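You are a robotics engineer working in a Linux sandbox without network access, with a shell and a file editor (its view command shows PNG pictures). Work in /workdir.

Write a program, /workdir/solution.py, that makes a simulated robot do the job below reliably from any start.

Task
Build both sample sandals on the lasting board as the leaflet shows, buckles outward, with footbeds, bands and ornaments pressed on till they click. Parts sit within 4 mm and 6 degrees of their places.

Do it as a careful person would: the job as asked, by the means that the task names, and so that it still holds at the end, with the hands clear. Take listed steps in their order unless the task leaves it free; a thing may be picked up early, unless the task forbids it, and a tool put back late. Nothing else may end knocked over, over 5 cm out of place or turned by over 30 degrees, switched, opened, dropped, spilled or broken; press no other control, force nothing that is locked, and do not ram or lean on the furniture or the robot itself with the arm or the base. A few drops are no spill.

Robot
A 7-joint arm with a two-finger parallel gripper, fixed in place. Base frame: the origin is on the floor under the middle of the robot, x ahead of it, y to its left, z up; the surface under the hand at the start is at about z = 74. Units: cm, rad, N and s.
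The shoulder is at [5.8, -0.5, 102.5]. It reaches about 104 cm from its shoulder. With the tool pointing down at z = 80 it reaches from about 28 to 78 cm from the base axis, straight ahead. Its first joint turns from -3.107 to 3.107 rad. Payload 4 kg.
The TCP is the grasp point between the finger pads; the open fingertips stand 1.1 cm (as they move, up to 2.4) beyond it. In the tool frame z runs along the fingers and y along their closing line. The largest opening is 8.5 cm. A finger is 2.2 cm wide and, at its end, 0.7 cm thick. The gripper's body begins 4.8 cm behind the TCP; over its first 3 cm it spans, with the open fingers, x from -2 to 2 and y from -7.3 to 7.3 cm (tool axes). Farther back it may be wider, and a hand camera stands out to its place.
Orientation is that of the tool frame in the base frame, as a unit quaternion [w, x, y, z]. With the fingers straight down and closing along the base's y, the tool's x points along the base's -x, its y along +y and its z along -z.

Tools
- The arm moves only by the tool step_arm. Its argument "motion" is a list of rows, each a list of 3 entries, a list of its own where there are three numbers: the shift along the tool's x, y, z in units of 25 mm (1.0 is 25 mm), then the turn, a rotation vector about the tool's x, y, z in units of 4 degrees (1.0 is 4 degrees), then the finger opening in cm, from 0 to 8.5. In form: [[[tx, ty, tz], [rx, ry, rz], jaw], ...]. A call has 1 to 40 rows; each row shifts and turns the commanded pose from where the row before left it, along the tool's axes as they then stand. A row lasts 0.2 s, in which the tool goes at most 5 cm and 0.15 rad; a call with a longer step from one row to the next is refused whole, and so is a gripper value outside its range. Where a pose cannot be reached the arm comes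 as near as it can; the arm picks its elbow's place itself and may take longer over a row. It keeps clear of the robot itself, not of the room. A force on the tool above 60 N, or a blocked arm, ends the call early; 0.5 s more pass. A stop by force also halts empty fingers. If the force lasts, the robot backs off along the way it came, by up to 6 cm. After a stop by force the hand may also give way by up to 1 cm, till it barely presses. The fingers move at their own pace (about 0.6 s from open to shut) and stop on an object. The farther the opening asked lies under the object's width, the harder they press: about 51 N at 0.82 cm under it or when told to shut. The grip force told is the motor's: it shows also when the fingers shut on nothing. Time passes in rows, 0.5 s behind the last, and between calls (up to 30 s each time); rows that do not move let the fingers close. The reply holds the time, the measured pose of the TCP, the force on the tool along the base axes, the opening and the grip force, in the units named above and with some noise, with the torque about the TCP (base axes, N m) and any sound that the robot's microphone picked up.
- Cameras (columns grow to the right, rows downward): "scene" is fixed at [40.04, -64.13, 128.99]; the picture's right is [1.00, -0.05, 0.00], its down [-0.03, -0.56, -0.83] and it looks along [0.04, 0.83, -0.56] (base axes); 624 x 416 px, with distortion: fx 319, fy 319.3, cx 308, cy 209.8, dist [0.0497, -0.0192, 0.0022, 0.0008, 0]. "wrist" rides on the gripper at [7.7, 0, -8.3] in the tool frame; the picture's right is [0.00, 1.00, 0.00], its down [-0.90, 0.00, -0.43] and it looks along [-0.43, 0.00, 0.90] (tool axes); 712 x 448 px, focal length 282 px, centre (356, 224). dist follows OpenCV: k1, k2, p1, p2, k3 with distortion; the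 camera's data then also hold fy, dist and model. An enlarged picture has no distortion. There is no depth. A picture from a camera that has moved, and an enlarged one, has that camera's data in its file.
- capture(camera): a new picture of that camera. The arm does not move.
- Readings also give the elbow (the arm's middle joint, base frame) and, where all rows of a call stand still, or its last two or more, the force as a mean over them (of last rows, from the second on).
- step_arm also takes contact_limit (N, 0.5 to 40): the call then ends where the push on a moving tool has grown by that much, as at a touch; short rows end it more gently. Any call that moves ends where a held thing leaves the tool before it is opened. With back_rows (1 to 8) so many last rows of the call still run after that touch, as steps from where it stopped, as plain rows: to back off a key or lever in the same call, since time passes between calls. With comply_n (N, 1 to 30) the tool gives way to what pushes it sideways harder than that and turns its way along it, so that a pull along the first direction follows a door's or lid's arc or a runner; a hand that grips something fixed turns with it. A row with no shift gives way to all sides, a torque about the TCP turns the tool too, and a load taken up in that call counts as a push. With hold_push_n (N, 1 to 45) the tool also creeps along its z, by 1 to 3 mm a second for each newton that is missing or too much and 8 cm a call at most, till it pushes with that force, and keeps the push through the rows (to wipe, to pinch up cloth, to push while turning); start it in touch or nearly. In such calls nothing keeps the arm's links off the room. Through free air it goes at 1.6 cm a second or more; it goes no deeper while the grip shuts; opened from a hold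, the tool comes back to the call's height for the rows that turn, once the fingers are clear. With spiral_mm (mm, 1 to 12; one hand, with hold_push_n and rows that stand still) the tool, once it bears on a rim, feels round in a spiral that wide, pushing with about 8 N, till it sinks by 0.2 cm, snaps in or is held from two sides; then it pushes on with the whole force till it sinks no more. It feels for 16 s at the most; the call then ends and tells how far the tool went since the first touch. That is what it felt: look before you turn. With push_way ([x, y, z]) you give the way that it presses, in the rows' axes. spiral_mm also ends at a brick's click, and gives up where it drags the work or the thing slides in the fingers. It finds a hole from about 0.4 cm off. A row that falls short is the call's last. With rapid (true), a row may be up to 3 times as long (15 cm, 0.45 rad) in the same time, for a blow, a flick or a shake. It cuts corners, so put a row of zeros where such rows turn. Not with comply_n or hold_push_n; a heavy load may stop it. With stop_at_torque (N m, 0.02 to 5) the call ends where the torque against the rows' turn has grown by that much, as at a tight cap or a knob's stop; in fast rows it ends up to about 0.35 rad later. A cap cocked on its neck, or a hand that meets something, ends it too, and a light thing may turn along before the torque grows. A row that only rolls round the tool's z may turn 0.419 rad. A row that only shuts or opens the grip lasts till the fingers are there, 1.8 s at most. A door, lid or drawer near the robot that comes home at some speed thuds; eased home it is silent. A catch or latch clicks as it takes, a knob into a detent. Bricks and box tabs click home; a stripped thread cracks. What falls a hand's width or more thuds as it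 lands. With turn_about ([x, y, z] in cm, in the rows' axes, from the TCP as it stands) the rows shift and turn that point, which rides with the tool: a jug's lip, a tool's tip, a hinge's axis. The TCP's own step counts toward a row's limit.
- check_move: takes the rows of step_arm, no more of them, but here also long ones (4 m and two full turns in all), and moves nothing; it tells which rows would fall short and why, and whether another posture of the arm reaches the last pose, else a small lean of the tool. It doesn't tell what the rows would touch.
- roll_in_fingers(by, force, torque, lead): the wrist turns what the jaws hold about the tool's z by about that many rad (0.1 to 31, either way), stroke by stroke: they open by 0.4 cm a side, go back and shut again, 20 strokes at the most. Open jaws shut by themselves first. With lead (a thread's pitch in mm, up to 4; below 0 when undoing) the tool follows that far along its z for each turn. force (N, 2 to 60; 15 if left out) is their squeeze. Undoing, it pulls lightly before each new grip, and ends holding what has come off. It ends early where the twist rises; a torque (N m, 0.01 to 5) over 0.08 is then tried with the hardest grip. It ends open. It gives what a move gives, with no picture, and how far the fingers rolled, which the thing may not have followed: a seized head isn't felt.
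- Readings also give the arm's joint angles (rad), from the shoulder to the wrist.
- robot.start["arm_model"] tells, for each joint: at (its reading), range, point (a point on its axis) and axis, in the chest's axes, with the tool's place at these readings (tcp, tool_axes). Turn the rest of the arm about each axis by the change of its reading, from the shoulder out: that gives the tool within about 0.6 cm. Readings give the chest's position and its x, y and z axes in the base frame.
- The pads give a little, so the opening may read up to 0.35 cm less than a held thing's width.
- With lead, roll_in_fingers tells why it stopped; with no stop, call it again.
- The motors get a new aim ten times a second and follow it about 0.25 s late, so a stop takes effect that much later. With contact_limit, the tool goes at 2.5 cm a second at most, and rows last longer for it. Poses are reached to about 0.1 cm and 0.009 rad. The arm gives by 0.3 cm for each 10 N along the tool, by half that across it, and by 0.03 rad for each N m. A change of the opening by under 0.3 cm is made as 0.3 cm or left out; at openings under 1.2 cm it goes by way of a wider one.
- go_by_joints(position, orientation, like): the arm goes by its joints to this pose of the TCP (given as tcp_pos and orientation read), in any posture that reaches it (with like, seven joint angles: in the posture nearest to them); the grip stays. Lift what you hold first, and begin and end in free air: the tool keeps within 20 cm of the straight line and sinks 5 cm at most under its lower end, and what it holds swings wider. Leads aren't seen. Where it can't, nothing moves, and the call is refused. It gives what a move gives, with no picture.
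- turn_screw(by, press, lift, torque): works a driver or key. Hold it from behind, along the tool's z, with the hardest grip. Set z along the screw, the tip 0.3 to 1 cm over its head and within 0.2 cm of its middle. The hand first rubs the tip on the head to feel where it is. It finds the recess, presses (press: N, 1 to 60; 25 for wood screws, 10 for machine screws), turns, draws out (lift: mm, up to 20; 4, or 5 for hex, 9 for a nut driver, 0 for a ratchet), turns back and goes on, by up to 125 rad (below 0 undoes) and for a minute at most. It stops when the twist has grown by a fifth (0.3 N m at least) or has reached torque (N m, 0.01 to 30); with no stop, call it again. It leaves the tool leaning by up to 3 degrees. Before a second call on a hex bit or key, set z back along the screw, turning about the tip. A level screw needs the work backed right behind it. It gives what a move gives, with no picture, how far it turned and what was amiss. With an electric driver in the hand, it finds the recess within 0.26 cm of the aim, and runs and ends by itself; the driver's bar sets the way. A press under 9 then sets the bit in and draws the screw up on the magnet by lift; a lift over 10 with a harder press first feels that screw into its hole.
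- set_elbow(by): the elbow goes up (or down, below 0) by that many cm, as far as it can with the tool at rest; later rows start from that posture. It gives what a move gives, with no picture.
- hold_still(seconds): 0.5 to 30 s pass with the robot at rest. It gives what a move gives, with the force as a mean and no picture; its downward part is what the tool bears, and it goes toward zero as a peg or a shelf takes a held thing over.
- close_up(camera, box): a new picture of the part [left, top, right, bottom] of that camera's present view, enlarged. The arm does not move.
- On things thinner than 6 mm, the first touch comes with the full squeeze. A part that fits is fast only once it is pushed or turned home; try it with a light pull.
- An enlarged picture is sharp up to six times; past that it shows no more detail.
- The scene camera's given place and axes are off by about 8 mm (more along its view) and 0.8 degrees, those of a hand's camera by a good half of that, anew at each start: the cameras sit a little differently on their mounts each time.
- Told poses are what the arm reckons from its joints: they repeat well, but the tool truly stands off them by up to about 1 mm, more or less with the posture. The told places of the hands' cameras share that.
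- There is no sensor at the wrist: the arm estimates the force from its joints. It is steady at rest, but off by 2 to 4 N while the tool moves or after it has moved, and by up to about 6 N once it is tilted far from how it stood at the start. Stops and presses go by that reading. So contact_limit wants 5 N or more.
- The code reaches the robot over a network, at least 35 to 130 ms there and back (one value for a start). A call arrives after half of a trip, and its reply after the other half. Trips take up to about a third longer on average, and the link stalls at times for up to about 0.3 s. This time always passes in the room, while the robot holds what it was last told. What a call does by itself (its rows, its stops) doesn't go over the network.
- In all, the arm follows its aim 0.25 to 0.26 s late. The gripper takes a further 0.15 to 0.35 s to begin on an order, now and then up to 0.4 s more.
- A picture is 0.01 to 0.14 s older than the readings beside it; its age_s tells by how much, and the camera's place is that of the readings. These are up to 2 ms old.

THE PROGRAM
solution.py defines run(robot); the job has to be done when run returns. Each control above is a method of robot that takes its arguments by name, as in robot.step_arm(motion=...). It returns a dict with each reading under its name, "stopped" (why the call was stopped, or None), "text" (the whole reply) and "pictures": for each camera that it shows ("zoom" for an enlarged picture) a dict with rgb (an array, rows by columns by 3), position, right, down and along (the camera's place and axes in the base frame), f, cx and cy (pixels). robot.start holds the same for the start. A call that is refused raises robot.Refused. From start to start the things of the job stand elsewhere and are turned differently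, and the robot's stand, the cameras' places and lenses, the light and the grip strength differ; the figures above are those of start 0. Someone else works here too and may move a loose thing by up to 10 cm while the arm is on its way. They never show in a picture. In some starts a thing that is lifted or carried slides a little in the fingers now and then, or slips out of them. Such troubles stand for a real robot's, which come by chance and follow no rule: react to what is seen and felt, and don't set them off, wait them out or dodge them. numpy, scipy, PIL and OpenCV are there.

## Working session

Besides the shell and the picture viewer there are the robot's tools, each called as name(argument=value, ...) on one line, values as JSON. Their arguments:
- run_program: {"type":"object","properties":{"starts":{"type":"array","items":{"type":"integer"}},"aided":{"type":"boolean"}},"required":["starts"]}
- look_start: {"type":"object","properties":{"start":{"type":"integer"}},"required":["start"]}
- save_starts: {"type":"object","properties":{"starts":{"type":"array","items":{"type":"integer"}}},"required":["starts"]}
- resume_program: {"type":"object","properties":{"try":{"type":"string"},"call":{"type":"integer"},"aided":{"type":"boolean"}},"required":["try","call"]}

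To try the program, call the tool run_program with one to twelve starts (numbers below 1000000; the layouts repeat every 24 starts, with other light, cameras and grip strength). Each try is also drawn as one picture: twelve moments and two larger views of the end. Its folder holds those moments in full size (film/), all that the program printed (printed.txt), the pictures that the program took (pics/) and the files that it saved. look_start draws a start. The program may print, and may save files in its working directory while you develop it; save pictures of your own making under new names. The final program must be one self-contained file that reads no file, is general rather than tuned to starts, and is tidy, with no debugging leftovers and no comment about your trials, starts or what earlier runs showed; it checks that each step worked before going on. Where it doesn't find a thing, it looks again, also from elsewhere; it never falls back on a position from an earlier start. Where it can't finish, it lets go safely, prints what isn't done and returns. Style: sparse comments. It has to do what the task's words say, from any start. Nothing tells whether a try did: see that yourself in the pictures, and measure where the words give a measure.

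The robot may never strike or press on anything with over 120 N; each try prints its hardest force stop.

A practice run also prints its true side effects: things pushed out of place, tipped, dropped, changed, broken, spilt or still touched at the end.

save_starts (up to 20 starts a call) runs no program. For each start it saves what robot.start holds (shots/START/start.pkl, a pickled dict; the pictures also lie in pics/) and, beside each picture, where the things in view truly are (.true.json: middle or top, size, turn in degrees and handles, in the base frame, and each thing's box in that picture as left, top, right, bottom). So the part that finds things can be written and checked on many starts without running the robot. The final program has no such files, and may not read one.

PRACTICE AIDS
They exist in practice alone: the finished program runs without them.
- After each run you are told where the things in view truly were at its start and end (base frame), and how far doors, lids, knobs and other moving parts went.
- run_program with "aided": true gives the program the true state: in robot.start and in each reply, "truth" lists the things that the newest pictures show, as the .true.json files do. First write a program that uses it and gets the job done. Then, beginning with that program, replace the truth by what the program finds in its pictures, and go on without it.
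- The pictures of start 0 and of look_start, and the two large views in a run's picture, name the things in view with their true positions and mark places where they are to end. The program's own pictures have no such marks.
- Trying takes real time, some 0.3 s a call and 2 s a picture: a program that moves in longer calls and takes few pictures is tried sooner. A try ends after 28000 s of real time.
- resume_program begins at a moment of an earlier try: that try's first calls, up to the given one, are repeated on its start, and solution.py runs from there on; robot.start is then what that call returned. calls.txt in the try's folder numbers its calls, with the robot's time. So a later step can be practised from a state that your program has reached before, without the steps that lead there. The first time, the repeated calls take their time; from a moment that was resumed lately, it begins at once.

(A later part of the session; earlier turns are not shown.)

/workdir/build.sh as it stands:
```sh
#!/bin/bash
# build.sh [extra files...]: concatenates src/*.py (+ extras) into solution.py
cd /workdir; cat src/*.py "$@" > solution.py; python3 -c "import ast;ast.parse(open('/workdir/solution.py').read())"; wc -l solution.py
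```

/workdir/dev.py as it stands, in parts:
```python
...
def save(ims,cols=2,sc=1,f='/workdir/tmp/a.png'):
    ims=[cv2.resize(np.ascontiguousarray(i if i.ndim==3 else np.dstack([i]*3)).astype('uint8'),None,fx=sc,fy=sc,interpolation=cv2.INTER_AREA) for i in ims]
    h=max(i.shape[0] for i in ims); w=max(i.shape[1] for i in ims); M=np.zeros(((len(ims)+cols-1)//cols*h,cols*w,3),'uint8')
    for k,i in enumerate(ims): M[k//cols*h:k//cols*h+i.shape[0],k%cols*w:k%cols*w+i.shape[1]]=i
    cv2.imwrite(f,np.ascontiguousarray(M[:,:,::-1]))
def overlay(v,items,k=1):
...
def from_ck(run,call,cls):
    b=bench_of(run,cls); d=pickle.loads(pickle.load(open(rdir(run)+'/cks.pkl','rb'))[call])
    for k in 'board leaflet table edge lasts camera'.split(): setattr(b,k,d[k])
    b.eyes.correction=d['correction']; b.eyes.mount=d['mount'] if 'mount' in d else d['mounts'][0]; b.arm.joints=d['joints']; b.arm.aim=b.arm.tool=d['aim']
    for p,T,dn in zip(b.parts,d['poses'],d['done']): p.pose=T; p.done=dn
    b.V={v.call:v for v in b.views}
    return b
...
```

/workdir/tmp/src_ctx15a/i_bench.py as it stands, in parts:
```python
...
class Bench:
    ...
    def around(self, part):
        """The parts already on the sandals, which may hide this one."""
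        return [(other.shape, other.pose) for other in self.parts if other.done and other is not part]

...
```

```bash
cd /workdir; sed 's/joints allow.*//; s/stopped in row/STOP/' runs/070_start597/log.txt | cut -c1-170; cat runs/070_start597/printed.txt; grep -n "^PEGS" src/d_parts.py
```

```text
[80]     hold_still 0 {'seconds': 0.5} [74.65, 12.59, 84.95] F [0.9, -1.9, 0.0] gap 7.01 0.0  mean force: [0.87, -1.86, -0.03]
[83]     step_arm 3  [74.65, 12.59, 84.95] F [0.9, -1.9, 0.0] gap 0.8 0.0  mean force: [0.89, -1.86, -0.02] 
[83]     swing [0.19, 0.87, -0.04, 1.24, 0.14, 0.7, -0.25] -> [0.19, 1.13, 0.0, 0.68, -0.0, 1.33, -0.19] [73.4, 12.8, 81.8]
[85]     step_arm 2  [73.4, 12.77, 80.32] F [-0.6, -2.8, 0.6] gap 0.8 0.0  
[86]     step_arm 14 {'contact_limit': 6} [73.38, 12.78, 79.04] F [-0.8, -2.9, 2.7] gap 0.8 0.1 STOP 14: the force on the tool changed by as much as was asked; the comman
[87]     step_arm 5 {'contact_limit': 6} [73.36, 12.78, 79.03] F [-1.1, -1.8, 3.4] gap 0.8 0.1 STOP 5: the force on the tool changed by as much as was asked; the commande
[88]     step_arm 1  [73.36, 12.78, 79.01] F [-1.5, -1.9, 4.9] gap 0.8 0.1  
[89]     step_arm 2  [73.04, 12.89, 78.77] F [-1.2, -3.1, 2.2] gap 0.8 0.1  
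[90]     step_arm 3  [73.41, 13.25, 78.81] F [-0.9, -2.9, 0.4] gap 0.8 0.0  
[91]     step_arm 3  [73.73, 12.82, 78.85] F [-1.4, -1.3, 2.6] gap 0.8 0.1  
[92]     step_arm 3  [73.4, 12.47, 78.81] F [0.2, -0.3, 0.5] gap 0.8 0.0  
[93]     step_arm 3  [73.09, 12.91, 78.81] F [-1.1, -1.5, 1.0] gap 0.8 0.0  
[94]     step_arm 2  [73.35, 12.89, 78.8] F [0.6, -2.9, 1.9] gap 0.8 0.1  
[95]     step_arm 4  [73.37, 12.85, 85.27] F [-0.7, -2.8, 0.8] gap 0.8 0.1  
[96]     step_arm 3  [73.42, 12.86, 85.29] F [-0.4, -1.2, 1.5] gap 8.51 0.1  mean force: [-0.46, -1.21, 1.48] 
[97] view 0
[97] inspect [0.03 -0.03 -0.00 | 0.0 0.0 0.2] 0.87
[97] miss 0.08 0.01 False
[97] CHECKPOINT left outsole
[97]     swing [0.18, 1.11, -0.02, 0.63, 0.02, 1.41, -0.19] -> [0.17, 0.8, 0.0, 0.63, -0.2, 1.42, 0.62] [73.9, 17.9, 107.1]
[99] view 1
18:PEGS, PEG_TOP = (-5.0, 7.8), 2.2
```

```bash
cd /workdir; ./build.sh tmp/dbg.py
```

```text
2459 solution.py
```

run_program(starts=[611,614,621,600,601,602,603,604,605,606,607,608])

```text
start 611: the program ran to its end; ended at 945 s after 510 calls; force stops 0; side effects: none; picture: runs/071_start611/film.png
truly, at the start (base frame, cm): left outsole middle [70.3, -0.2, 75.1], turned 92.0 degrees; left midsole middle [66.8, 46.8, 74.5], turned 93.0 degrees; right outsole middle [73.3, 36.9, 75.1], turned 91.0 degrees; right midsole middle [70.3, -10.3, 74.5], turned 89.0 degrees; left footbed middle [70.8, -27.3, 74.5], turned 143.0 degrees; toe band middle [44.3, -9.0, 75.0], turned 75.0 degrees; flower ornament middle [50.1, 29.0, 74.5], turned 92.0 degrees; buckle band middle [53.8, 56.9, 75.0], turned -175.0 degrees; instep band middle [53.6, -25.4, 75.1], turned -152.0 degrees; concho ornament middle [51.2, 9.8, 74.5], turned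 172.0 degrees; right footbed middle [71.8, 59.8, 74.5], turned -107.0 degrees; toe band middle [50.5, 35.1, 76.0], turned 105.0 degrees; flower ornament middle [55.0, 3.7, 74.5], turned -33.0 degrees; buckle band middle [52.9, -13.1, 75.0], turned 70.0 degrees; instep band middle [39.5, 52.0, 75.1], turned 175.0 degrees; concho ornament middle [45.7, 47.0, 74.5], turned 21.0 degrees
truly, at the end (base frame, cm): left outsole middle [67.1, 12.9, 76.7], turned 90.0 degrees; left midsole middle [67.2, 12.9, 76.9], turned 90.0 degrees; right outsole middle [67.2, 23.3, 76.7], turned 90.0 degrees; right midsole middle [67.2, 23.3, 76.9], turned 90.0 degrees; left footbed middle [67.1, 12.9, 78.0], turned 90.0 degrees; toe band middle [60.5, 13.1, 79.8], turned 90.0 degrees; flower ornament middle [60.5, 13.1, 81.8], turned 90.0 degrees; buckle band middle [64.3, 12.7, 80.1], turned 90.0 degrees; instep band middle [68.3, 12.7, 80.8], turned 90.0 degrees; concho ornament middle [68.3, 12.7, 83.8], turned 176.0 degrees; right footbed middle [67.2, 23.3, 78.0], turned 90.0 degrees; toe band middle [60.5, 23.1, 79.8], turned 90.0 degrees; flower ornament middle [60.5, 23.1, 81.8], turned -90.0 degrees; buckle band middle [64.4, 23.4, 80.1], turned 90.0 degrees; instep band middle [68.3, 23.4, 80.8], turned 90.0 degrees; concho ornament middle [68.3, 23.4, 83.8], turned -24.0 degrees
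left buckle band: the arm stopped on its way: the held thing left the tool; the commanded pose is now the measured one
Both sandals are built.

start 614: the program ran to its end; ended at 1180 s after 637 calls; force stops 0; side effects: none; picture: runs/071_start614/film.png
truly, at the start (base frame, cm): left outsole middle [68.0, -4.4, 75.1], turned 93.0 degrees; left midsole middle [70.4, 41.8, 74.5], turned 92.0 degrees; right outsole middle [72.5, 31.4, 75.1], turned 88.0 degrees; right midsole middle [71.0, -17.2, 74.5], turned 91.0 degrees; left footbed middle [78.9, -34.2, 74.5], turned -125.0 degrees; toe band middle [46.3, -11.4, 75.0], turned -11.0 degrees; flower ornament middle [54.7, 39.0, 74.5], turned 175.0 degrees; buckle band middle [54.6, 29.8, 75.0], turned 98.0 degrees; instep band middle [61.9, -32.2, 75.1], turned -87.0 degrees; concho ornament middle [49.7, 1.3, 74.5], turned 14.0 degrees; right footbed middle [72.6, 58.0, 74.5], turned -134.0 degrees; toe band middle [55.0, 51.3, 75.0], turned -166.0 degrees; flower ornament middle [51.0, 12.1, 74.5], turned 108.0 degrees; buckle band middle [54.8, -16.0, 75.0], turned -10.0 degrees; instep band middle [42.6, 49.1, 75.1], turned -90.0 degrees; concho ornament middle [49.8, 20.0, 74.5], turned 84.0 degrees
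truly, at the end (base frame, cm): left outsole middle [67.2, 7.7, 76.7], turned 90.0 degrees; left midsole middle [67.2, 7.7, 76.9], turned 91.0 degrees; right outsole middle [67.1, 18.3, 76.7], turned 90.0 degrees; right midsole middle [67.1, 18.4, 76.9], turned 90.0 degrees; left footbed middle [67.2, 7.7, 78.0], turned 91.0 degrees; toe band middle [60.5, 7.8, 79.8], turned 91.0 degrees; flower ornament middle [60.5, 7.8, 81.8], turned 136.0 degrees; buckle band middle [64.4, 7.5, 80.1], turned 91.0 degrees; instep band middle [68.3, 7.5, 80.8], turned 91.0 degrees; concho ornament middle [68.3, 7.5, 83.8], turned -16.0 degrees; right footbed middle [67.1, 18.3, 78.0], turned 90.0 degrees; toe band middle [60.5, 18.1, 79.8], turned 90.0 degrees; flower ornament middle [60.5, 18.1, 81.8], turned 90.0 degrees; buckle band middle [64.4, 18.5, 80.1], turned 90.0 degrees; instep band middle [68.3, 18.5, 80.8], turned 90.0 degrees; concho ornament middle [68.3, 18.5, 83.8], turned 111.0 degrees
right footbed: the arm stopped in row 5: the held thing left the tool; the commanded pose is now the measured one
right toe band: the arm stopped in row 5: the held thing left the tool; the commanded pose is now the measured one
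right concho: it has tipped in the fingers
right concho: it has slid in the fingers
Both sandals are built.

start 621: the program ran to its end; ended at 1035 s after 560 calls; force stops 0; side effects: none; picture: runs/071_start621/film.png
truly, at the start (base frame, cm): left outsole middle [73.8, -0.4, 75.1], turned 93.0 degrees; left midsole middle [71.8, 50.1, 74.5], turned 90.0 degrees; right outsole middle [73.0, 35.5, 75.1], turned 88.0 degrees; right midsole middle [72.1, -10.4, 74.5], turned 90.0 degrees; left footbed middle [80.5, -27.3, 74.5], turned -107.0 degrees; toe band middle [57.9, 1.8, 75.0], turned -70.0 degrees; flower ornament middle [55.3, 22.6, 74.5], turned 79.0 degrees; buckle band middle [48.4, 57.9, 75.0], turned 124.0 degrees; instep band middle [58.6, -25.4, 75.1], turned 119.0 degrees; concho ornament middle [55.4, 8.9, 74.5], turned 77.0 degrees; right footbed middle [73.2, 61.8, 74.5], turned -96.0 degrees; toe band middle [57.2, 37.4, 75.0], turned 69.0 degrees; flower ornament middle [55.7, 15.7, 74.5], turned 118.0 degrees; buckle band middle [52.9, -8.1, 75.0], turned -156.0 degrees; instep band middle [47.9, 48.8, 75.1], turned -50.0 degrees; concho ornament middle [55.5, 30.1, 74.5], turned 86.0 degrees
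truly, at the end (base frame, cm): left outsole middle [72.2, 12.8, 76.7], turned 89.0 degrees; left midsole middle [72.2, 12.8, 76.9], turned 89.0 degrees; right outsole middle [72.2, 23.2, 76.7], turned 90.0 degrees; right midsole middle [72.1, 23.2, 76.9], turned 90.0 degrees; left footbed middle [72.2, 12.8, 78.0], turned 89.0 degrees; toe band middle [65.5, 13.1, 79.8], turned 89.0 degrees; flower ornament middle [65.5, 13.1, 81.8], turned 44.0 degrees; buckle band middle [69.4, 12.7, 80.1], turned 89.0 degrees; instep band middle [73.3, 12.6, 80.8], turned 89.0 degrees; concho ornament middle [73.3, 12.6, 83.8], turned 111.0 degrees; right footbed middle [72.2, 23.2, 78.0], turned 90.0 degrees; toe band middle [65.5, 23.0, 79.8], turned 91.0 degrees; flower ornament middle [65.5, 23.0, 81.8], turned 91.0 degrees; buckle band middle [69.4, 23.4, 80.1], turned 90.0 degrees; instep band middle [73.3, 23.4, 80.8], turned 90.0 degrees; concho ornament middle [73.3, 23.4, 83.8], turned 86.0 degrees
right midsole: the fingers came down on something
Both sandals are built.

start 600: the program ran to its end; ended at 1197 s after 627 calls; force stops 0; side effects: none; picture: runs/071_start600/film.png
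truly, at the start (base frame, cm): left outsole middle [63.0, 10.5, 75.1], turned 92.0 degrees; left midsole middle [72.7, 58.9, 74.5], turned 88.0 degrees; right outsole middle [62.1, 45.8, 75.1], turned 93.0 degrees; right midsole middle [70.6, 0.4, 74.5], turned 90.0 degrees; left footbed middle [62.9, -18.4, 74.5], turned -37.0 degrees; toe band middle [47.1, 7.7, 75.0], turned 7.0 degrees; flower ornament middle [46.6, 44.9, 74.5], turned -92.0 degrees; buckle band middle [41.3, 54.1, 75.0], turned -56.0 degrees; instep band middle [36.6, 1.7, 75.1], turned 54.0 degrees; concho ornament middle [46.0, 15.3, 74.5], turned 112.0 degrees; right footbed middle [61.8, 74.9, 74.5], turned 46.0 degrees; toe band middle [43.9, 73.1, 75.0], turned 171.0 degrees; flower ornament middle [45.0, 28.5, 74.5], turned 168.0 degrees; buckle band middle [51.4, -0.9, 75.0], turned -91.0 degrees; instep band middle [46.4, 66.1, 75.1], turned 105.0 degrees; concho ornament middle [50.8, 53.7, 74.5], turned -17.0 degrees
truly, at the end (base frame, cm): left outsole middle [62.2, 22.8, 76.7], turned 90.0 degrees; left midsole middle [62.2, 22.8, 76.9], turned 90.0 degrees; right outsole middle [62.2, 33.3, 76.7], turned 90.0 degrees; right midsole middle [62.1, 33.3, 76.9], turned 89.0 degrees; left footbed middle [62.2, 22.8, 78.0], turned 90.0 degrees; toe band middle [55.5, 23.0, 79.8], turned 90.0 degrees; flower ornament middle [55.5, 23.0, 81.8], turned -135.0 degrees; buckle band middle [59.4, 22.7, 80.1], turned 90.0 degrees; instep band middle [63.3, 22.7, 80.8], turned 90.0 degrees; concho ornament middle [63.3, 22.7, 83.8], turned 81.0 degrees; right footbed middle [62.2, 33.3, 78.0], turned 89.0 degrees; toe band middle [55.5, 33.2, 79.8], turned 89.0 degrees; flower ornament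 middle [55.5, 33.2, 81.8], turned 134.0 degrees; buckle band middle [59.4, 33.5, 80.1], turned 89.0 degrees; instep band middle [63.3, 33.5, 80.8], turned 89.0 degrees; concho ornament middle [63.3, 33.5, 83.8], turned -18.0 degrees
left outsole: it cannot be put on as it is held
left midsole: the arm stopped on its way: the held thing left the tool; the commanded pose is now the measured one
left instep band: the arm stopped in row 5: the held thing left the tool; the commanded pose is now the measured one
right instep band: it is not where it was
Both sandals are built.

start 601: the program ran to its end; ended at 1033 s after 545 calls; force stops 0; side effects: none; picture: runs/071_start601/film.png
truly, at the start (base frame, cm): left outsole middle [68.3, -4.7, 75.1], turned 91.0 degrees; left midsole middle [70.6, 40.9, 74.5], turned -96.0 degrees; right outsole middle [70.0, 30.0, 75.1], turned 92.0 degrees; right midsole middle [66.8, -16.8, 74.5], turned 85.0 degrees; left footbed middle [71.2, -31.2, 74.5], turned 103.0 degrees; toe band middle [53.2, -3.9, 76.0], turned 121.0 degrees; flower ornament middle [39.5, 41.1, 74.5], turned -6.0 degrees; buckle band middle [51.2, 60.5, 75.0], turned -168.0 degrees; instep band middle [69.9, -38.0, 75.2], turned -172.0 degrees; concho ornament middle [41.5, -14.4, 74.5], turned 82.0 degrees; right footbed middle [75.6, 60.5, 74.5], turned 99.0 degrees; toe band middle [51.7, 45.7, 75.0], turned 84.0 degrees; flower ornament middle [50.0, 23.0, 74.5], turned 124.0 degrees; buckle band middle [48.5, -12.9, 75.0], turned -40.0 degrees; instep band middle [39.7, 52.0, 75.1], turned 145.0 degrees; concho ornament middle [53.6, 33.1, 74.5], turned 84.0 degrees
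truly, at the end (base frame, cm): left outsole middle [67.1, 7.8, 76.7], turned 90.0 degrees; left midsole middle [67.1, 7.9, 76.9], turned 91.0 degrees; right outsole middle [67.1, 18.2, 76.7], turned 90.0 degrees; right midsole middle [67.2, 18.3, 76.9], turned 90.0 degrees; left footbed middle [67.1, 7.8, 78.0], turned 91.0 degrees; toe band middle [60.5, 8.0, 79.8], turned -90.0 degrees; flower ornament middle [60.5, 8.0, 81.8], turned -44.0 degrees; buckle band middle [64.4, 7.6, 80.1], turned 91.0 degrees; instep band middle [68.3, 7.7, 80.8], turned 91.0 degrees; concho ornament middle [68.3, 7.7, 83.8], turned 157.0 degrees; right footbed middle [67.1, 18.2, 78.0], turned 90.0 degrees; toe band middle [60.5, 18.0, 79.8], turned 90.0 degrees; flower ornament middle [60.5, 18.0, 81.8], turned 90.0 degrees; buckle band middle [64.4, 18.4, 80.1], turned 90.0 degrees; instep band middle [68.3, 18.4, 80.8], turned 90.0 degrees; concho ornament middle [68.3, 18.4, 83.8], turned 59.0 degrees
right footbed: the arm stopped on its way: the held thing left the tool; the commanded pose is now the measured one
Both sandals are built.

start 602: the program ran to its end; ended at 967 s after 534 calls; force stops 0; side effects: none; picture: runs/071_start602/film.png
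truly, at the start (base frame, cm): left outsole middle [64.9, 4.9, 75.1], turned 85.0 degrees; left midsole middle [59.8, 53.3, 74.5], turned 82.0 degrees; right outsole middle [65.6, 40.5, 75.1], turned 90.0 degrees; right midsole middle [63.4, -7.0, 74.5], turned 88.0 degrees; left footbed middle [76.8, -23.1, 74.5], turned -119.0 degrees; toe band middle [45.2, 6.0, 76.0], turned 87.0 degrees; flower ornament middle [46.5, 23.7, 74.5], turned 94.0 degrees; buckle band middle [37.9, 61.7, 75.0], turned 141.0 degrees; instep band middle [50.9, -19.8, 75.1], turned -137.0 degrees; concho ornament middle [50.2, 6.6, 74.5], turned 87.0 degrees; right footbed middle [56.1, 67.1, 74.5], turned -105.0 degrees; toe band middle [42.3, 50.5, 75.0], turned -12.0 degrees; flower ornament middle [36.6, -3.9, 74.5], turned -28.0 degrees; buckle band middle [47.7, -9.2, 75.0], turned -74.0 degrees; instep band middle [28.7, 56.1, 75.1], turned 83.0 degrees; concho ornament middle [48.0, 39.7, 74.5], turned 18.0 degrees
truly, at the end (base frame, cm): left outsole middle [62.2, 17.8, 76.7], turned 90.0 degrees; left midsole middle [62.2, 17.9, 76.9], turned 90.0 degrees; right outsole middle [62.2, 28.3, 76.7], turned 90.0 degrees; right midsole middle [62.2, 28.3, 76.9], turned 90.0 degrees; left footbed middle [62.2, 17.8, 78.0], turned 90.0 degrees; toe band middle [55.5, 18.1, 79.8], turned 90.0 degrees; flower ornament middle [55.5, 18.1, 81.8], turned 90.0 degrees; buckle band middle [59.4, 17.7, 80.1], turned 90.0 degrees; instep band middle [63.3, 17.7, 80.8], turned 90.0 degrees; concho ornament middle [63.3, 17.7, 83.8], turned 132.0 degrees; right footbed middle [62.2, 28.3, 78.0], turned 90.0 degrees; toe band middle [55.5, 28.1, 79.8], turned 90.0 degrees; flower ornament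 middle [55.5, 28.1, 81.8], turned 0.0 degrees; buckle band middle [59.4, 28.5, 80.1], turned 90.0 degrees; instep band middle [63.3, 28.5, 80.8], turned 89.0 degrees; concho ornament middle [63.3, 28.5, 83.8], turned -13.0 degrees
right midsole: the arm stopped on its way: the held thing left the tool; the commanded pose is now the measured one
Both sandals are built.

start 603: the program ran to its end; ended at 890 s after 509 calls; force stops 0; side effects: none; picture: runs/071_start603/film.png
truly, at the start (base frame, cm): left outsole middle [9.3, -60.5, 75.1], turned 2.0 degrees; left midsole middle [59.2, -60.8, 74.5], turned -16.0 degrees; right outsole middle [44.8, -59.1, 75.1], turned -1.0 degrees; right midsole middle [-0.5, -57.5, 74.5], turned -1.0 degrees; left footbed middle [-12.5, -67.2, 74.5], turned 16.0 degrees; toe band middle [12.3, -44.7, 76.0], turned -24.0 degrees; flower ornament middle [54.5, -32.8, 74.5], turned 2.0 degrees; buckle band middle [56.6, -42.5, 75.0], turned -51.0 degrees; instep band middle [-17.2, -43.4, 75.1], turned -145.0 degrees; concho ornament middle [18.8, -39.7, 74.5], turned 167.0 degrees; right footbed middle [74.3, -56.0, 74.5], turned 179.0 degrees; toe band middle [67.5, -37.4, 75.0], turned -104.0 degrees; flower ornament middle [2.0, -40.5, 74.5], turned 119.0 degrees; buckle band middle [-4.7, -41.4, 75.0], turned 1.0 degrees; instep band middle [76.4, -34.7, 75.1], turned -83.0 degrees; concho ornament middle [48.6, -39.5, 74.5], turned -33.0 degrees
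truly, at the end (base frame, cm): left outsole middle [22.7, -57.1, 76.7], turned 0.0 degrees; left midsole middle [22.7, -57.0, 76.9], turned 0.0 degrees; right outsole middle [33.3, -57.2, 76.7], turned 0.0 degrees; right midsole middle [33.3, -57.1, 76.9], turned 0.0 degrees; left footbed middle [22.7, -57.1, 78.0], turned -1.0 degrees; toe band middle [23.0, -50.5, 79.8], turned -1.0 degrees; flower ornament middle [23.0, -50.5, 81.8], turned -90.0 degrees; buckle band middle [22.6, -54.3, 80.1], turned -1.0 degrees; instep band middle [22.6, -58.3, 80.8], turned -1.0 degrees; concho ornament middle [22.6, -58.3, 83.8], turned 136.0 degrees; right footbed middle [33.3, -57.2, 78.0], turned 0.0 degrees; toe band middle [33.1, -50.5, 79.8], turned 0.0 degrees; flower ornament middle [33.1, -50.5, 81.8], turned 0.0 degrees; buckle band middle [33.4, -54.4, 80.1], turned 0.0 degrees; instep band middle [33.4, -58.3, 80.8], turned 0.0 degrees; concho ornament middle [33.4, -58.3, 83.8], turned -35.0 degrees
left instep band: the arm stopped on its way: the held thing left the tool; the commanded pose is now the measured one
Both sandals are built.

start 604: the program ran to its end; ended at 976 s after 534 calls; force stops 0; side effects: none; picture: runs/071_start604/film.png
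truly, at the start (base frame, cm): left outsole middle [67.7, 4.6, 75.1], turned 87.0 degrees; left midsole middle [70.2, 52.0, 74.5], turned 93.0 degrees; right outsole middle [69.4, 40.7, 75.1], turned 87.0 degrees; right midsole middle [70.3, -5.4, 74.5], turned 89.0 degrees; left footbed middle [68.4, -22.5, 74.5], turned 5.0 degrees; toe band middle [51.5, 7.9, 75.0], turned -32.0 degrees; flower ornament middle [50.3, 24.9, 74.5], turned -167.0 degrees; buckle band middle [37.2, 54.5, 75.0], turned -176.0 degrees; instep band middle [53.1, -11.7, 75.1], turned -24.0 degrees; concho ornament middle [54.5, 36.7, 74.5], turned -125.0 degrees; right footbed middle [74.4, 64.4, 74.5], turned 86.0 degrees; toe band middle [49.2, 52.9, 75.0], turned 139.0 degrees; flower ornament middle [51.8, 0.6, 74.5], turned 177.0 degrees; buckle band middle [57.1, -22.9, 75.0], turned 28.0 degrees; instep band middle [44.7, 62.7, 75.1], turned 64.0 degrees; concho ornament middle [49.5, 41.4, 74.5], turned 108.0 degrees
truly, at the end (base frame, cm): left outsole middle [67.2, 17.8, 76.7], turned 90.0 degrees; left midsole middle [67.2, 17.8, 76.9], turned 90.0 degrees; right outsole middle [67.1, 28.3, 76.7], turned 90.0 degrees; right midsole middle [67.2, 28.3, 76.9], turned 90.0 degrees; left footbed middle [67.2, 17.8, 78.0], turned 90.0 degrees; toe band middle [60.5, 18.0, 79.8], turned 90.0 degrees; flower ornament middle [60.5, 18.0, 81.8], turned -180.0 degrees; buckle band middle [64.4, 17.6, 80.1], turned 90.0 degrees; instep band middle [68.3, 17.6, 80.8], turned 91.0 degrees; concho ornament middle [68.3, 17.6, 83.8], turned -155.0 degrees; right footbed middle [67.1, 28.3, 78.0], turned 89.0 degrees; toe band middle [60.5, 28.1, 79.8], turned 89.0 degrees; flower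 ornament middle [60.5, 28.1, 81.8], turned 134.0 degrees; buckle band middle [64.4, 28.5, 80.1], turned 90.0 degrees; instep band middle [68.3, 28.4, 80.8], turned 89.0 degrees; concho ornament middle [68.3, 28.4, 83.8], turned 96.0 degrees
Both sandals are built.

start 605: the program ran to its end; ended at 1039 s after 563 calls; force stops 0; side effects: none; picture: runs/071_start605/film.png
truly, at the start (base frame, cm): left outsole middle [64.8, -4.5, 75.1], turned 82.0 degrees; left midsole middle [63.5, 41.5, 74.5], turned 90.0 degrees; right outsole middle [66.0, 31.8, 75.1], turned 89.0 degrees; right midsole middle [62.9, -16.1, 74.5], turned -90.0 degrees; left footbed middle [65.7, -30.1, 74.5], turned 95.0 degrees; toe band middle [46.3, -13.3, 75.0], turned 104.0 degrees; flower ornament middle [48.1, -1.9, 74.5], turned 136.0 degrees; buckle band middle [54.7, 53.4, 75.0], turned -21.0 degrees; instep band middle [47.5, -30.4, 75.1], turned -108.0 degrees; concho ornament middle [48.0, -20.5, 74.5], turned -28.0 degrees; right footbed middle [71.2, 56.0, 74.5], turned -120.0 degrees; toe band middle [46.6, 39.7, 75.0], turned -118.0 degrees; flower ornament middle [45.2, 7.1, 74.5], turned -138.0 degrees; buckle band middle [34.8, -14.2, 75.0], turned -153.0 degrees; instep band middle [28.0, 51.2, 75.1], turned -64.0 degrees; concho ornament middle [45.7, 30.6, 74.5], turned -9.0 degrees
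truly, at the end (base frame, cm): left outsole middle [62.2, 7.8, 76.7], turned 90.0 degrees; left midsole middle [62.1, 7.8, 76.9], turned 90.0 degrees; right outsole middle [62.0, 18.2, 76.7], turned 90.0 degrees; right midsole middle [62.0, 18.3, 76.9], turned 90.0 degrees; left footbed middle [62.2, 7.8, 78.0], turned 90.0 degrees; toe band middle [55.5, 8.1, 79.8], turned -90.0 degrees; flower ornament middle [55.5, 8.1, 81.8], turned 135.0 degrees; buckle band middle [59.4, 7.7, 80.1], turned 90.0 degrees; instep band middle [63.3, 7.7, 80.8], turned 89.0 degrees; concho ornament middle [63.3, 7.7, 83.8], turned 31.0 degrees; right footbed middle [62.0, 18.2, 78.0], turned 90.0 degrees; toe band middle [55.3, 18.0, 79.8], turned 90.0 degrees; flower ornament middle [55.3, 18.0, 81.8], turned -135.0 degrees; buckle band middle [59.2, 18.4, 80.1], turned 90.0 degrees; instep band middle [63.2, 18.4, 80.8], turned 90.0 degrees; concho ornament middle [63.2, 18.4, 83.8], turned -48.0 degrees
right footbed: it cannot be put on as it is held
right buckle band: the arm stopped in row 5: the held thing left the tool; the commanded pose is now the measured one
Both sandals are built.

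start 606: the program ran to its end; ended at 1055 s after 557 calls; force stops 0; side effects: none; picture: runs/071_start606/film.png
truly, at the start (base frame, cm): left outsole middle [67.8, 1.4, 75.1], turned 92.0 degrees; left midsole middle [67.5, 46.5, 74.5], turned 89.0 degrees; right outsole middle [69.8, 36.4, 75.1], turned 91.0 degrees; right midsole middle [70.0, -10.1, 74.5], turned 88.0 degrees; left footbed middle [72.5, -20.6, 74.5], turned 91.0 degrees; toe band middle [52.1, -5.1, 75.0], turned 74.0 degrees; flower ornament middle [51.2, 48.6, 74.5], turned 73.0 degrees; buckle band middle [47.3, 60.9, 75.0], turned 55.0 degrees; instep band middle [61.3, -34.2, 75.1], turned -94.0 degrees; concho ornament middle [50.2, 26.1, 74.5], turned 56.0 degrees; right footbed middle [67.9, 64.4, 74.5], turned 177.0 degrees; toe band middle [43.3, 50.5, 75.0], turned -54.0 degrees; flower ornament middle [44.1, -7.2, 74.5], turned 155.0 degrees; buckle band middle [52.7, -27.1, 75.0], turned 10.0 degrees; instep band middle [53.0, 36.0, 75.1], turned -146.0 degrees; concho ornament middle [52.2, 53.8, 74.5], turned -102.0 degrees
truly, at the end (base frame, cm): left outsole middle [67.2, 12.7, 76.7], turned 90.0 degrees; left midsole middle [67.2, 12.7, 76.9], turned 90.0 degrees; right outsole middle [67.0, 23.3, 76.7], turned 89.0 degrees; right midsole middle [67.0, 23.2, 76.9], turned 89.0 degrees; left footbed middle [67.2, 12.7, 78.0], turned 91.0 degrees; toe band middle [60.5, 12.9, 79.8], turned -89.0 degrees; flower ornament middle [60.5, 12.9, 81.8], turned 46.0 degrees; buckle band middle [64.4, 12.6, 80.1], turned 91.0 degrees; instep band middle [68.3, 12.6, 80.8], turned 90.0 degrees; concho ornament middle [68.3, 12.6, 83.8], turned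 57.0 degrees; right footbed middle [67.0, 23.3, 78.0], turned 89.0 degrees; toe band middle [60.4, 23.1, 79.8], turned 89.0 degrees; flower ornament middle [60.4, 23.1, 81.8], turned -136.0 degrees; buckle band middle [64.3, 23.4, 80.1], turned 89.0 degrees; instep band middle [68.2, 23.4, 80.8], turned 89.0 degrees; concho ornament middle [68.2, 23.4, 83.8], turned -144.0 degrees
right footbed: its base is not where it was
right footbed: its base is not where it was
Both sandals are built.

start 607: the program ran to its end; ended at 880 s after 480 calls; force stops 0; side effects: none; picture: runs/071_start607/film.png
truly, at the start (base frame, cm): left outsole middle [73.4, 1.5, 75.1], turned 92.0 degrees; left midsole middle [66.6, 48.7, 74.5], turned 91.0 degrees; right outsole middle [68.0, 35.5, 75.1], turned 88.0 degrees; right midsole middle [72.0, -9.5, 74.5], turned 84.0 degrees; left footbed middle [62.4, -19.8, 74.5], turned 88.0 degrees; toe band middle [52.4, 0.5, 76.0], turned 98.0 degrees; flower ornament middle [49.7, 22.3, 74.5], turned 73.0 degrees; buckle band middle [49.9, 46.2, 75.0], turned -82.0 degrees; instep band middle [55.5, -32.7, 75.1], turned 143.0 degrees; concho ornament middle [49.8, 16.6, 74.5], turned 160.0 degrees; right footbed middle [67.8, 58.2, 74.5], turned 90.0 degrees; toe band middle [53.0, 35.2, 75.0], turned 63.0 degrees; flower ornament middle [53.7, -10.1, 74.5], turned 123.0 degrees; buckle band middle [72.2, -30.3, 75.0], turned 79.0 degrees; instep band middle [63.9, 70.3, 75.1], turned 95.0 degrees; concho ornament middle [49.8, 27.0, 74.5], turned 90.0 degrees
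truly, at the end (base frame, cm): left outsole middle [67.0, 12.8, 76.7], turned 90.0 degrees; left midsole middle [67.0, 12.8, 76.9], turned 90.0 degrees; right outsole middle [67.2, 23.3, 76.7], turned 90.0 degrees; right midsole middle [67.2, 23.3, 76.9], turned 89.0 degrees; left footbed middle [67.0, 12.8, 78.0], turned 90.0 degrees; toe band middle [60.4, 13.1, 79.8], turned 90.0 degrees; flower ornament middle [60.4, 13.1, 81.8], turned 45.0 degrees; buckle band middle [64.3, 12.7, 80.1], turned 90.0 degrees; instep band middle [68.2, 12.7, 80.8], turned 90.0 degrees; concho ornament middle [68.2, 12.7, 83.8], turned 114.0 degrees; right footbed middle [67.2, 23.3, 78.0], turned 89.0 degrees; toe band middle [60.5, 23.2, 79.8], turned -90.0 degrees; flower ornament middle [60.5, 23.2, 81.8], turned 90.0 degrees; buckle band middle [64.4, 23.5, 80.1], turned 89.0 degrees; instep band middle [68.3, 23.5, 80.8], turned 89.0 degrees; concho ornament middle [68.3, 23.5, 83.8], turned 44.0 degrees
Both sandals are built.

start 608: the program ran to its end; ended at 995 s after 549 calls; force stops 0; side effects: none; picture: runs/071_start608/film.png
truly, at the start (base frame, cm): left outsole middle [69.3, 4.9, 75.1], turned 88.0 degrees; left midsole middle [68.4, 50.0, 74.5], turned 92.0 degrees; right outsole middle [67.5, 40.1, 75.1], turned 92.0 degrees; right midsole middle [65.8, -5.7, 74.5], turned 93.0 degrees; left footbed middle [67.8, -15.7, 74.5], turned 90.0 degrees; toe band middle [52.1, 6.4, 75.0], turned 147.0 degrees; flower ornament middle [49.5, 24.1, 74.5], turned 9.0 degrees; buckle band middle [41.9, 60.0, 75.0], turned 6.0 degrees; instep band middle [68.6, -30.3, 75.1], turned 52.0 degrees; concho ornament middle [50.3, 14.0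, 74.5], turned 77.0 degrees; right footbed middle [63.8, 63.4, 74.5], turned 85.0 degrees; toe band middle [46.6, 48.8, 75.0], turned 178.0 degrees; flower ornament middle [51.3, 30.4, 74.5], turned 89.0 degrees; buckle band middle [43.3, -4.2, 75.0], turned -135.0 degrees; instep band middle [35.1, 49.1, 75.1], turned -84.0 degrees; concho ornament middle [52.9, 46.9, 74.5], turned -62.0 degrees
truly, at the end (base frame, cm): left outsole middle [67.1, 17.8, 76.7], turned 90.0 degrees; left midsole middle [67.1, 17.8, 76.9], turned 90.0 degrees; right outsole middle [67.2, 28.3, 76.7], turned 90.0 degrees; right midsole middle [67.1, 28.3, 76.9], turned 90.0 degrees; left footbed middle [67.1, 17.8, 78.0], turned 90.0 degrees; toe band middle [60.4, 18.0, 79.8], turned 90.0 degrees; flower ornament middle [60.4, 18.0, 81.8], turned 0.0 degrees; buckle band middle [64.3, 17.6, 80.1], turned 90.0 degrees; instep band middle [68.3, 17.6, 80.8], turned 90.0 degrees; concho ornament middle [68.3, 17.6, 83.8], turned 112.0 degrees; right footbed middle [67.2, 28.3, 78.0], turned 90.0 degrees; toe band middle [60.5, 28.1, 79.8], turned 90.0 degrees; flower ornament middle [60.5, 28.1, 81.8], turned 90.0 degrees; buckle band middle [64.4, 28.4, 80.1], turned 90.0 degrees; instep band middle [68.3, 28.4, 80.8], turned 90.0 degrees; concho ornament middle [68.3, 28.4, 83.8], turned -76.0 degrees
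right footbed: the arm stopped on its way: the held thing left the tool; the commanded pose is now the measured one
Both sandals are built.
```

```bash
cd /workdir; for r in "600 cannot" "605 cannot" "606 base.is.not" "621 came.down"; do set -- $r; echo "=== $1"; grep -v "swing\|view " runs/071_start$1/log.txt | sed 's/joints allow.*//; s/stopped in row/STOP/' | grep -B11 -A1 "TROUBLE.*$2" | cut -c1-140; done
```

```text
=== 600
[44] CHECKPOINT survey
[44] advance left outsole (63.00,10.47,74.00 y91.9 t0.0) direct 0.96 here 0.48 final 0.48
[44] pick [ 2.6  -0.18  2.19] width 5.59 lean -0.0
[45]     step_arm 3  [46.8, 1.68, 92.52] F [0.1, 0.7, -0.7] gap 7.0 0.1  mean force: [-0.12, 0.29, -0.68] 
[47] sight (63.00,10.47,74.00 y91.9 t0.0) (62.94,10.54,74.00 y91.9 t0.0) 0.86
[48]     step_arm 1  [65.54, 10.39, 81.69] F [0.4, 1.3, -0.2] gap 7.0 0.0  
[49]     step_arm 14 {'contact_limit': 6} [65.53, 10.48, 76.24] F [-1.1, -0.8, -0.8] gap 7.0 0.0  
[50]     step_arm 3  [65.56, 10.47, 76.38] F [-0.2, -1.5, 2.2] gap 4.99 14.6  mean force: [-0.87, -1.23, 0.55] 
[51]     step_arm 5  [65.51, 10.45, 82.7] F [-1.4, 0.9, -1.8] gap 4.92 15.9  
[51] hover [ 0.3 -7.5 -8. ]
[54] in hand 12 [-0.56 -0.00 -0.35 | 0.0 19.1 -0.2] 0.75
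[54] TROUBLE it cannot be put on as it is held
[55]     step_arm 2  [64.6, 30.16, 89.09] F [-0.2, 0.8, -3.5] gap 4.92 17.0  
=== 605
[196]     step_arm 2  [64.83, 44.41, 80.95] F [0.7, -1.0, 0.8] gap 0.75 0.1  
[197]     step_arm 3  [64.82, 44.39, 81.04] F [0.8, -0.7, 1.0] gap 8.53 0.0  mean force: [0.73, -0.67, 0.99] 
[199] CHECKPOINT right footbed
[199] advance right footbed (68.57,48.32,74.00 y-63.3 t0.0) direct 1.55 here 0.25 final 0.13
[199] pick [2.62 0.16 2.39] width 5.59 lean 14.0
[200]     step_arm 3  [56.93, 36.57, 103.44] F [1.4, -0.6, 1.4] gap 7.05 0.1  mean force: [1.45, -0.54, 1.32] 
[202] sight (68.57,48.32,74.00 y-63.3 t0.0) (68.54,48.23,74.01 y-63.2 t0.0) 0.94
[203]     step_arm 1  [66.25, 46.89, 81.95] F [-0.4, -0.2, 3.5] gap 7.05 0.0  
[204]     step_arm 14 {'contact_limit': 6} [66.17, 46.9, 76.36] F [-1.0, 0.6, 3.6] gap 7.05 0.0  
[205]     step_arm 3  [66.17, 46.91, 76.37] F [-2.1, 0.3, 4.6] gap 5.67 47.0  mean force: [-1.45, 0.37, 3.66] 
[206]     step_arm 5  [66.21, 46.85, 82.82] F [0.3, 1.8, 0.3] gap 5.67 46.9  
[206] TROUBLE it cannot be put on as it is held
[207]     step_arm 2  [66.23, 46.86, 85.97] F [0.1, 0.0, 1.5] gap 5.67 47.5  
=== 606
[194]     step_arm 1  [60.82, 54.72, 82.02] F [2.8, 0.5, 1.3] gap 6.99 0.2  
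[195]     step_arm 14 {'contact_limit': 6} [60.83, 54.73, 76.39] F [3.2, 1.3, 2.7] gap 6.99 0.1  
[196]     step_arm 3  [60.83, 54.73, 76.42] F [2.7, 0.9, 4.5] gap 5.64 37.2  mean force: [3.17, 1.26, 3.31] 
[197]     step_arm 5  [60.86, 54.74, 82.88] F [2.2, 1.0, -0.7] gap 5.64 37.8  
[197] hover [ 3.1  7.5 -7.4]
[200] in hand 0 [0.04 0.00 -0.09 | 0.1 0.1 0.0] 0.94
[200] hover [ 1.5  7.5 -3.2]
[202] in hand 0 [0.02 0.00 -0.02 | 0.0 -0.1 0.0] 0.97
[202] base (66.94,23.08,76.46 y89.9 t0.1) [0.00 -0.03 0.01 | -0.0 -0.0 -0.0] 0.42
[202] base (66.94,23.08,76.46 y89.9 t0.1) [0.00 -0.03 0.01 | -0.0 -0.0 -0.0] 0.42
[202] base (66.94,23.08,76.46 y89.9 t0.1) [-0.00 -0.05 0.05 | -0.0 0.0 -0.0] 0.44
[202] TROUBLE its base is not where it was
[203]     step_arm 2  [69.46, 15.79, 86.32] F [3.7, -0.2, 0.3] gap 5.64 37.4  
--
[224]     step_arm 1  [60.86, 54.86, 82.14] F [2.9, 0.4, 1.0] gap 6.99 0.1  
[225]     step_arm 14 {'contact_limit': 6} [60.89, 54.84, 76.54] F [2.3, -0.1, 2.0] gap 6.99 0.0  
[226]     step_arm 3  [60.86, 54.87, 76.65] F [2.3, 0.9, 2.3] gap 5.64 36.4  mean force: [2.22, 0.81, 1.97] 
[227]     step_arm 5  [60.91, 54.84, 83.11] F [2.6, 0.3, -1.8] gap 5.64 37.3  
[227] hover [ 3.1  7.4 -7.4]
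[230] in hand 0 [-0.09 0.00 0.05 | 0.0 1.4 -0.1] 0.87
[230] hover [ 1.5  7.5 -3.2]
[232] in hand 0 [-0.05 -0.00 0.00 | -0.0 0.6 0.1] 0.94
[232] base (66.94,23.08,76.46 y89.9 t0.1) [0.01 -0.04 0.01 | -0.0 -0.0 -0.0] 0.43
[232] base (66.94,23.08,76.46 y89.9 t0.1) [0.01 -0.05 0.01 | -0.0 -0.0 -0.0] 0.44
[232] base (66.94,23.08,76.46 y89.9 t0.1) [0.00 -0.05 0.04 | -0.0 -0.0 -0.0] 0.45
[232] TROUBLE its base is not where it was
[233]     step_arm 2  [69.54, 15.75, 86.51] F [2.6, -0.5, 0.8] gap 5.64 36.4  
=== 621
[127]     step_arm 4  [66.83, 12.81, 84.91] F [0.5, 0.2, -2.2] gap 8.51 0.0  
[128] inspect [0.02 -0.00 0.01 | 0.0 -0.0 -0.1] 0.98
[128] miss 0.03 0.02 False
[128] CHECKPOINT left midsole
[128] advance right midsole (72.23,-10.39,74.00 y90.1 t0.0) direct 0.33 here 0.13 final 0.17
[128] pick [2.59 0.19 2.31] width 5.59 lean 7.0
[129]     step_arm 3  [66.84, 12.84, 84.89] F [-0.7, 0.1, -1.8] gap 7.03 0.1  mean force: [-0.44, -0.05, -1.79] 
[131] sight (72.23,-10.39,74.00 y90.1 t0.0) (72.16,-10.51,74.01 y90.0 t0.0) 1.0
[132]     step_arm 1  [74.78, -10.42, 81.78] F [0.8, 1.3, 0.8] gap 7.03 0.1  
[133]     step_arm 14 {'contact_limit': 6} [74.79, -10.3, 76.73] F [0.4, -0.2, 1.4] gap 7.03 0.1 STOP 14: the force on the tool changed by a
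[134]     step_arm 2 {'contact_limit': 6} [74.82, -10.33, 76.7] F [1.4, 0.2, 5.4] gap 7.03 1.1  
[134] TROUBLE the fingers came down on something
[135]     step_arm 2  [74.72, -10.28, 79.21] F [-0.1, -0.8, -1.8] gap 7.03 0.0  
```

```bash
cd /workdir; grep -v "swing\|step_arm" runs/071_start606/log.txt | awk -F'[][]' '$2>=233 && $2<=285' | cut -c1-140 | tail -22; cat > tmp/t2.py <<'EOF'
exec(open('/workdir/dev.py').read())
run='071_start606'
b=from_ck(run,203,Builder); P={p.name:p for p in b.parts}
v=b.V[202]; m=P['right midsole']
save([overlay(v,[(m.shape,m.pose,b.around(m))],1)],1,1)
print(v.rgb.shape)
EOF
python3 tmp/t2.py; cat src/c_view.py
```

```text
[258] hover [-3.1 -7.5 -7.4]
[259] go_by_joints REFUSED it found no way there; nothing moved
[259] go_by_joints REFUSED it found no way there; nothing moved
[264] view 62
[264] in hand 1 [0.27 0.03 -0.04 | -0.2 -4.9 -0.2] 0.93
[264] hover [-1.2 -7.5 -3.3]
[266] view 63
[266] in hand 12 [0.00 0.01 -0.00 | 0.1 0.1 -0.1] 0.86
[266] base (66.94,23.08,76.46 y89.9 t0.1) [0.06 0.02 0.03 | -0.0 -0.0 0.1] 0.79
[270] touched [0.02 0.02 0.21]
[273] pressed [0.01 0.06 0.12]
[274] lowered [0.02 0.07 0.12]
[277] view 64
[277] inspect [0.04 0.04 0.03 | -0.0 -0.2 -0.0] 0.96
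[277] miss 0.06 0.07 True
[277] CHECKPOINT right footbed
[277] advance left instep band (64.42,-34.41,75.10 y86.7 t90.0) direct 2.26 here 0.0 final 0.0
[277] pick [1.49 0.   3.04] width 4.7 lean -36.0
[280] view 65
[280] sight (64.42,-34.41,75.10 y86.7 t90.0) (64.50,-34.40,75.10 y86.6 t90.0) 0.96
[284] hover [ 2.9 -0.  -2.1]
[284] go_by_joints REFUSED it found no way there; nothing moved
(448, 712, 3)


# ---------------------------------------------------------------- seeing

def fingertip(gap):
    """How far the fingertips stand beyond the TCP."""
    return np.sqrt(5.7 ** 2 - (gap / 2 - 0.54) ** 2) - 3.23


def hand_boxes(gap):
    """Middles and half sizes of fingers, links and palm, in the tool frame."""
    tip, boxes = fingertip(gap), [[0, 0, -8.7, 2.0, 3.8, 3.4], [0, 0, -8.3, 1.3, 5.9 + gap / 6, 2.7]]
    for side in (-1, 1):
        boxes += [[0, side * (gap / 2 + 0.37), tip - 0.7, 1.1, 0.37, 0.7],
                  [0, side * (gap / 2 + 0.67), tip - 2.7, 1.1, 0.67, 1.3],
                  [0, side * (gap / 2 + 1.5), tip - 5.6, 2.0, 1.6, 1.7]]
    return np.array(boxes)


def behind_hand(eye, points, gap):
    rays = points - eye + 1e-9
    hidden = np.zeros(points.shape[:-1], bool)
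    for box in hand_boxes(gap):
        a, b = ((box[:3] + s * (box[3:] + 0.15) - eye) / rays for s in (-1, 1))
        enter, leave = np.minimum(a, b).max(-1), np.maximum(a, b).min(-1)
        hidden |= (enter < leave) & (leave > 0) & (enter < 1)
    return hidden


def told_camera(picture):
    u, _, vt = np.linalg.svd(np.column_stack([picture['right'], picture['down'], picture['along']]))
    return pose(u @ vt, picture['position'])


class View:
    """A picture of the wrist camera, or the mean of several."""

    def __init__(self, pictures, tool, mount, correction, gap):
        self.told, self.tool, self.gap = tool @ mount, tool, gap
        self.camera = self.told @ correction
        self.f, self.centre = pictures[0]['f'], np.array([pictures[0]['cx'], pictures[0]['cy']], float)
        self.rgb = cv2.GaussianBlur(np.mean([picture['rgb'] for picture in pictures], 0, np.float32), (0, 0), 0.7)
        self.grain = len(pictures) ** -0.5
        self.size = np.array(self.rgb.shape[1::-1])

    def project(self, points, camera=None):
        camera = self.camera if camera is None else camera
        q = (points - camera[:3, 3]) @ camera[:3, :3]
        return self.f * q[..., :2] / np.maximum(q[..., 2:], 0.1) + self.centre

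    def sample(self, pixels, image=None):
        at = (pixels - 0.5).astype(np.float32)
        return cv2.remap(self.rgb if image is None else image, at[..., 0], at[..., 1], cv2.INTER_LINEAR,
                         borderMode=cv2.BORDER_REPLICATE)

    def shows(self, points):
        """Which points are in the picture and not behind the hand."""
        pixels = self.project(points)
        to_tool = inv(self.tool)
        return (((pixels > 4) & (pixels < self.size - 4)).all(-1)
                & ~behind_hand(apply(to_tool, self.camera[:3, 3]), apply(to_tool, points), self.gap))

    def visible_edges(self, shape, T, others=()):
        eye = apply(inv(T), self.camera[:3, 3]) - shape.points
        front_a, front_b = (shape.faces_a * eye).sum(1) > 0, (shape.faces_b * eye).sum(1) > 0
        index = np.flatnonzero(np.where(shape.smooth, front_a != front_b, front_a | front_b))
        points = apply(T, shape.points[index])
        shown = self.shows(points)
        index, points = index[shown], points[shown]
        rays = points[:, None] + unit(self.camera[:3, 3] - points)[:, None] * np.r_[0.1:8:0.12, 8:14:0.2][:, None]
        hidden = np.zeros(len(index), bool)
        for solid, place in [(shape, T), *others]:
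            hidden |= solid.contains(apply(inv(place), rays)).any(1)
        return index[~hidden]


class Edges:
    """What a view shows across each visible edge sample of a shape near the pose T."""

    def __init__(self, view, shape, T, reach, others=()):
        self.view, self.index = view, view.visible_edges(shape, T, others)
        if len(self.index) < 12:
            raise Trouble('too little of the thing is in view')
        self.points, self.marks = shape.points[self.index], shape.marks[self.index]
        world = apply(T, self.points)
        self.pixels = view.project(world)
        along = unit(view.project(world + 0.01 * shape.tangents[self.index] @ T[:3, :3].T) - self.pixels)
        self.normals = np.c_[along[:, 1], -along[:, 0]]
        self.scale = view.f / np.linalg.norm(world.mean(0) - view.camera[:3, 3])
        half = int(np.ceil(reach * self.scale)) + 4
        self.offsets = np.arange(-half, half + 0.1, 0.5)
        line = self.pixels[:, None] + self.offsets[:, None] * self.normals[:, None]
        colour = sum(view.sample(line + s * along[:, None]) for s in (-1.5, 0, 1.5)) / 3
        self.slope = np.linalg.norm(np.gradient(colour, 0.5, axis=1), axis=2)
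        light = cv2.blur(colour.mean(2), (9, 1)) + 30 * view.grain
        self.strength = self.slope / light
        s = self.strength
        self.peaks = np.zeros(s.shape, bool)
        self.peaks[:, 1:-1] = ((self.slope[:, 1:-1] >= self.slope[:, :-2]) & (self.slope[:, 1:-1] > self.slope[:, 2:])
                               & (s[:, 1:-1] > 0.035) & (self.slope[:, 1:-1] > 2.5 * view.grain ** 1.5))

    def moved(self, T, camera=None):
        """How far each sample lies across its edge at another pose, in pixels."""
        return ((self.view.project(apply(T, self.points), camera) - self.pixels) * self.normals).sum(1)

    def scores(self, moves, blur):
        """Support by the picture for each row of moves."""
        ridge = np.where(self.peaks, self.strength / (self.strength + 0.06), 0).astype(np.float32)
        ridge = cv2.dilate(ridge, np.ones((1, 2 * int(blur * self.scale) + 1)))
        ridge = cv2.GaussianBlur(ridge, (0, 1), max(1.5, blur * self.scale), sigmaY=0.01)
        column = np.clip(np.round(2 * (moves - self.offsets[0])).astype(np.int32), 0, len(self.offsets) - 1)
        return ridge[np.arange(len(ridge)), column].sum(-1)

    def found(self, expected, spread):
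        """The likeliest edge on each line, and its weight."""
        weight = self.strength / (self.strength + 0.15) * self.peaks
        weight = weight * np.exp(-0.5 * ((self.offsets - expected[:, None]) / spread) ** 2)
        row, j = np.arange(len(weight)), np.clip(weight.argmax(1), 1, len(self.offsets) - 2)
        a, b, c = (self.slope[row, j + k] for k in (-1, 0, 1))
        fine = np.clip((a - c) / (2 * (a - 2 * b + c) - 1e-6), -1, 1)
        return self.offsets[j] + 0.5 * fine, weight[row, j]


def derivative(function, count):
    zero = function(np.zeros(count))
    return np.column_stack([(function(step) - zero) * 1e4 for step in np.eye(count) * 1e-4])


def fit(views, shape, guess, spread, frame=np.eye(4), others=(), search=True):
    """The pose that best matches the edges in the views, and the share of edges that were found.

    spread: how far the guess may be off along and about the axes of frame (given in the shape's axes).
    """
    spread, back = np.asarray(spread, float), inv(frame)
    lever = np.linalg.norm(apply(back, shape.points), axis=1).max()
    size = spread * [1, 1, 1, lever, lever, lever]
    free = np.argsort(-size)[:3]

    def at(v):
        return guess @ frame @ twist(v) @ back

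    def slopes(edges, v):
        return derivative(lambda d: edges.moved(at(v + d)), 6)

    v = np.zeros(6)
    for share in (1.0, 0.25) if search else ():
        seen = [Edges(view, shape, at(v), share * size[free].sum(), others) for view in views]
        step = max(share * size.max() / 8, 0.03)
        trials = np.zeros((1, 6)) + grid(*(np.linspace(-1, 1, 2 * int(np.ceil(share * size[k] / step)) + 1)
                                           * share * spread[k] for k in free)) @ np.eye(6)[free]
        score = sum(e.scores(trials.astype(np.float32) @ slopes(e, v).T.astype(np.float32), step) for e in seen)
        v = v + trials[np.argmax(score * (1 - 0.03 * (((v + trials) / spread) ** 2).sum(1)))]
    for reach in (0.12, 0.05):
        seen = [Edges(view, shape, at(v), 3 * reach, others) for view in views]
        for _ in range(5):
            H, g = np.diag(4 / spread ** 2), -4 * v / spread ** 2
            for e in seen:
                J, now = slopes(e, v), e.moved(at(v))
                target, weight = e.found(now, max(1.2, 0.6 * reach * e.scale))
                weight = weight / (1 + (target - now) ** 2) * 0.3
                H, g = H + J.T @ (J * weight[:, None]), g + J.T @ (weight * (target - now))
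            v = v + np.linalg.solve(H, g)
    return at(v), support(views, shape, at(v), others)


def support(views, shape, T, others=(), marks=None):
    hits = []
    for view in views:
        e = Edges(view, shape, T, 0.1, others)
        target, weight = e.found(np.zeros(len(e.index)), 1.5)
        hit = (np.abs(target) < max(1.2, 0.04 * e.scale)) & (weight > 0.03)
        hits.append(hit if marks is None else hit[e.marks == marks])
    hits = np.concatenate(hits)
    return hits.sum() / max(len(hits), 6)
```

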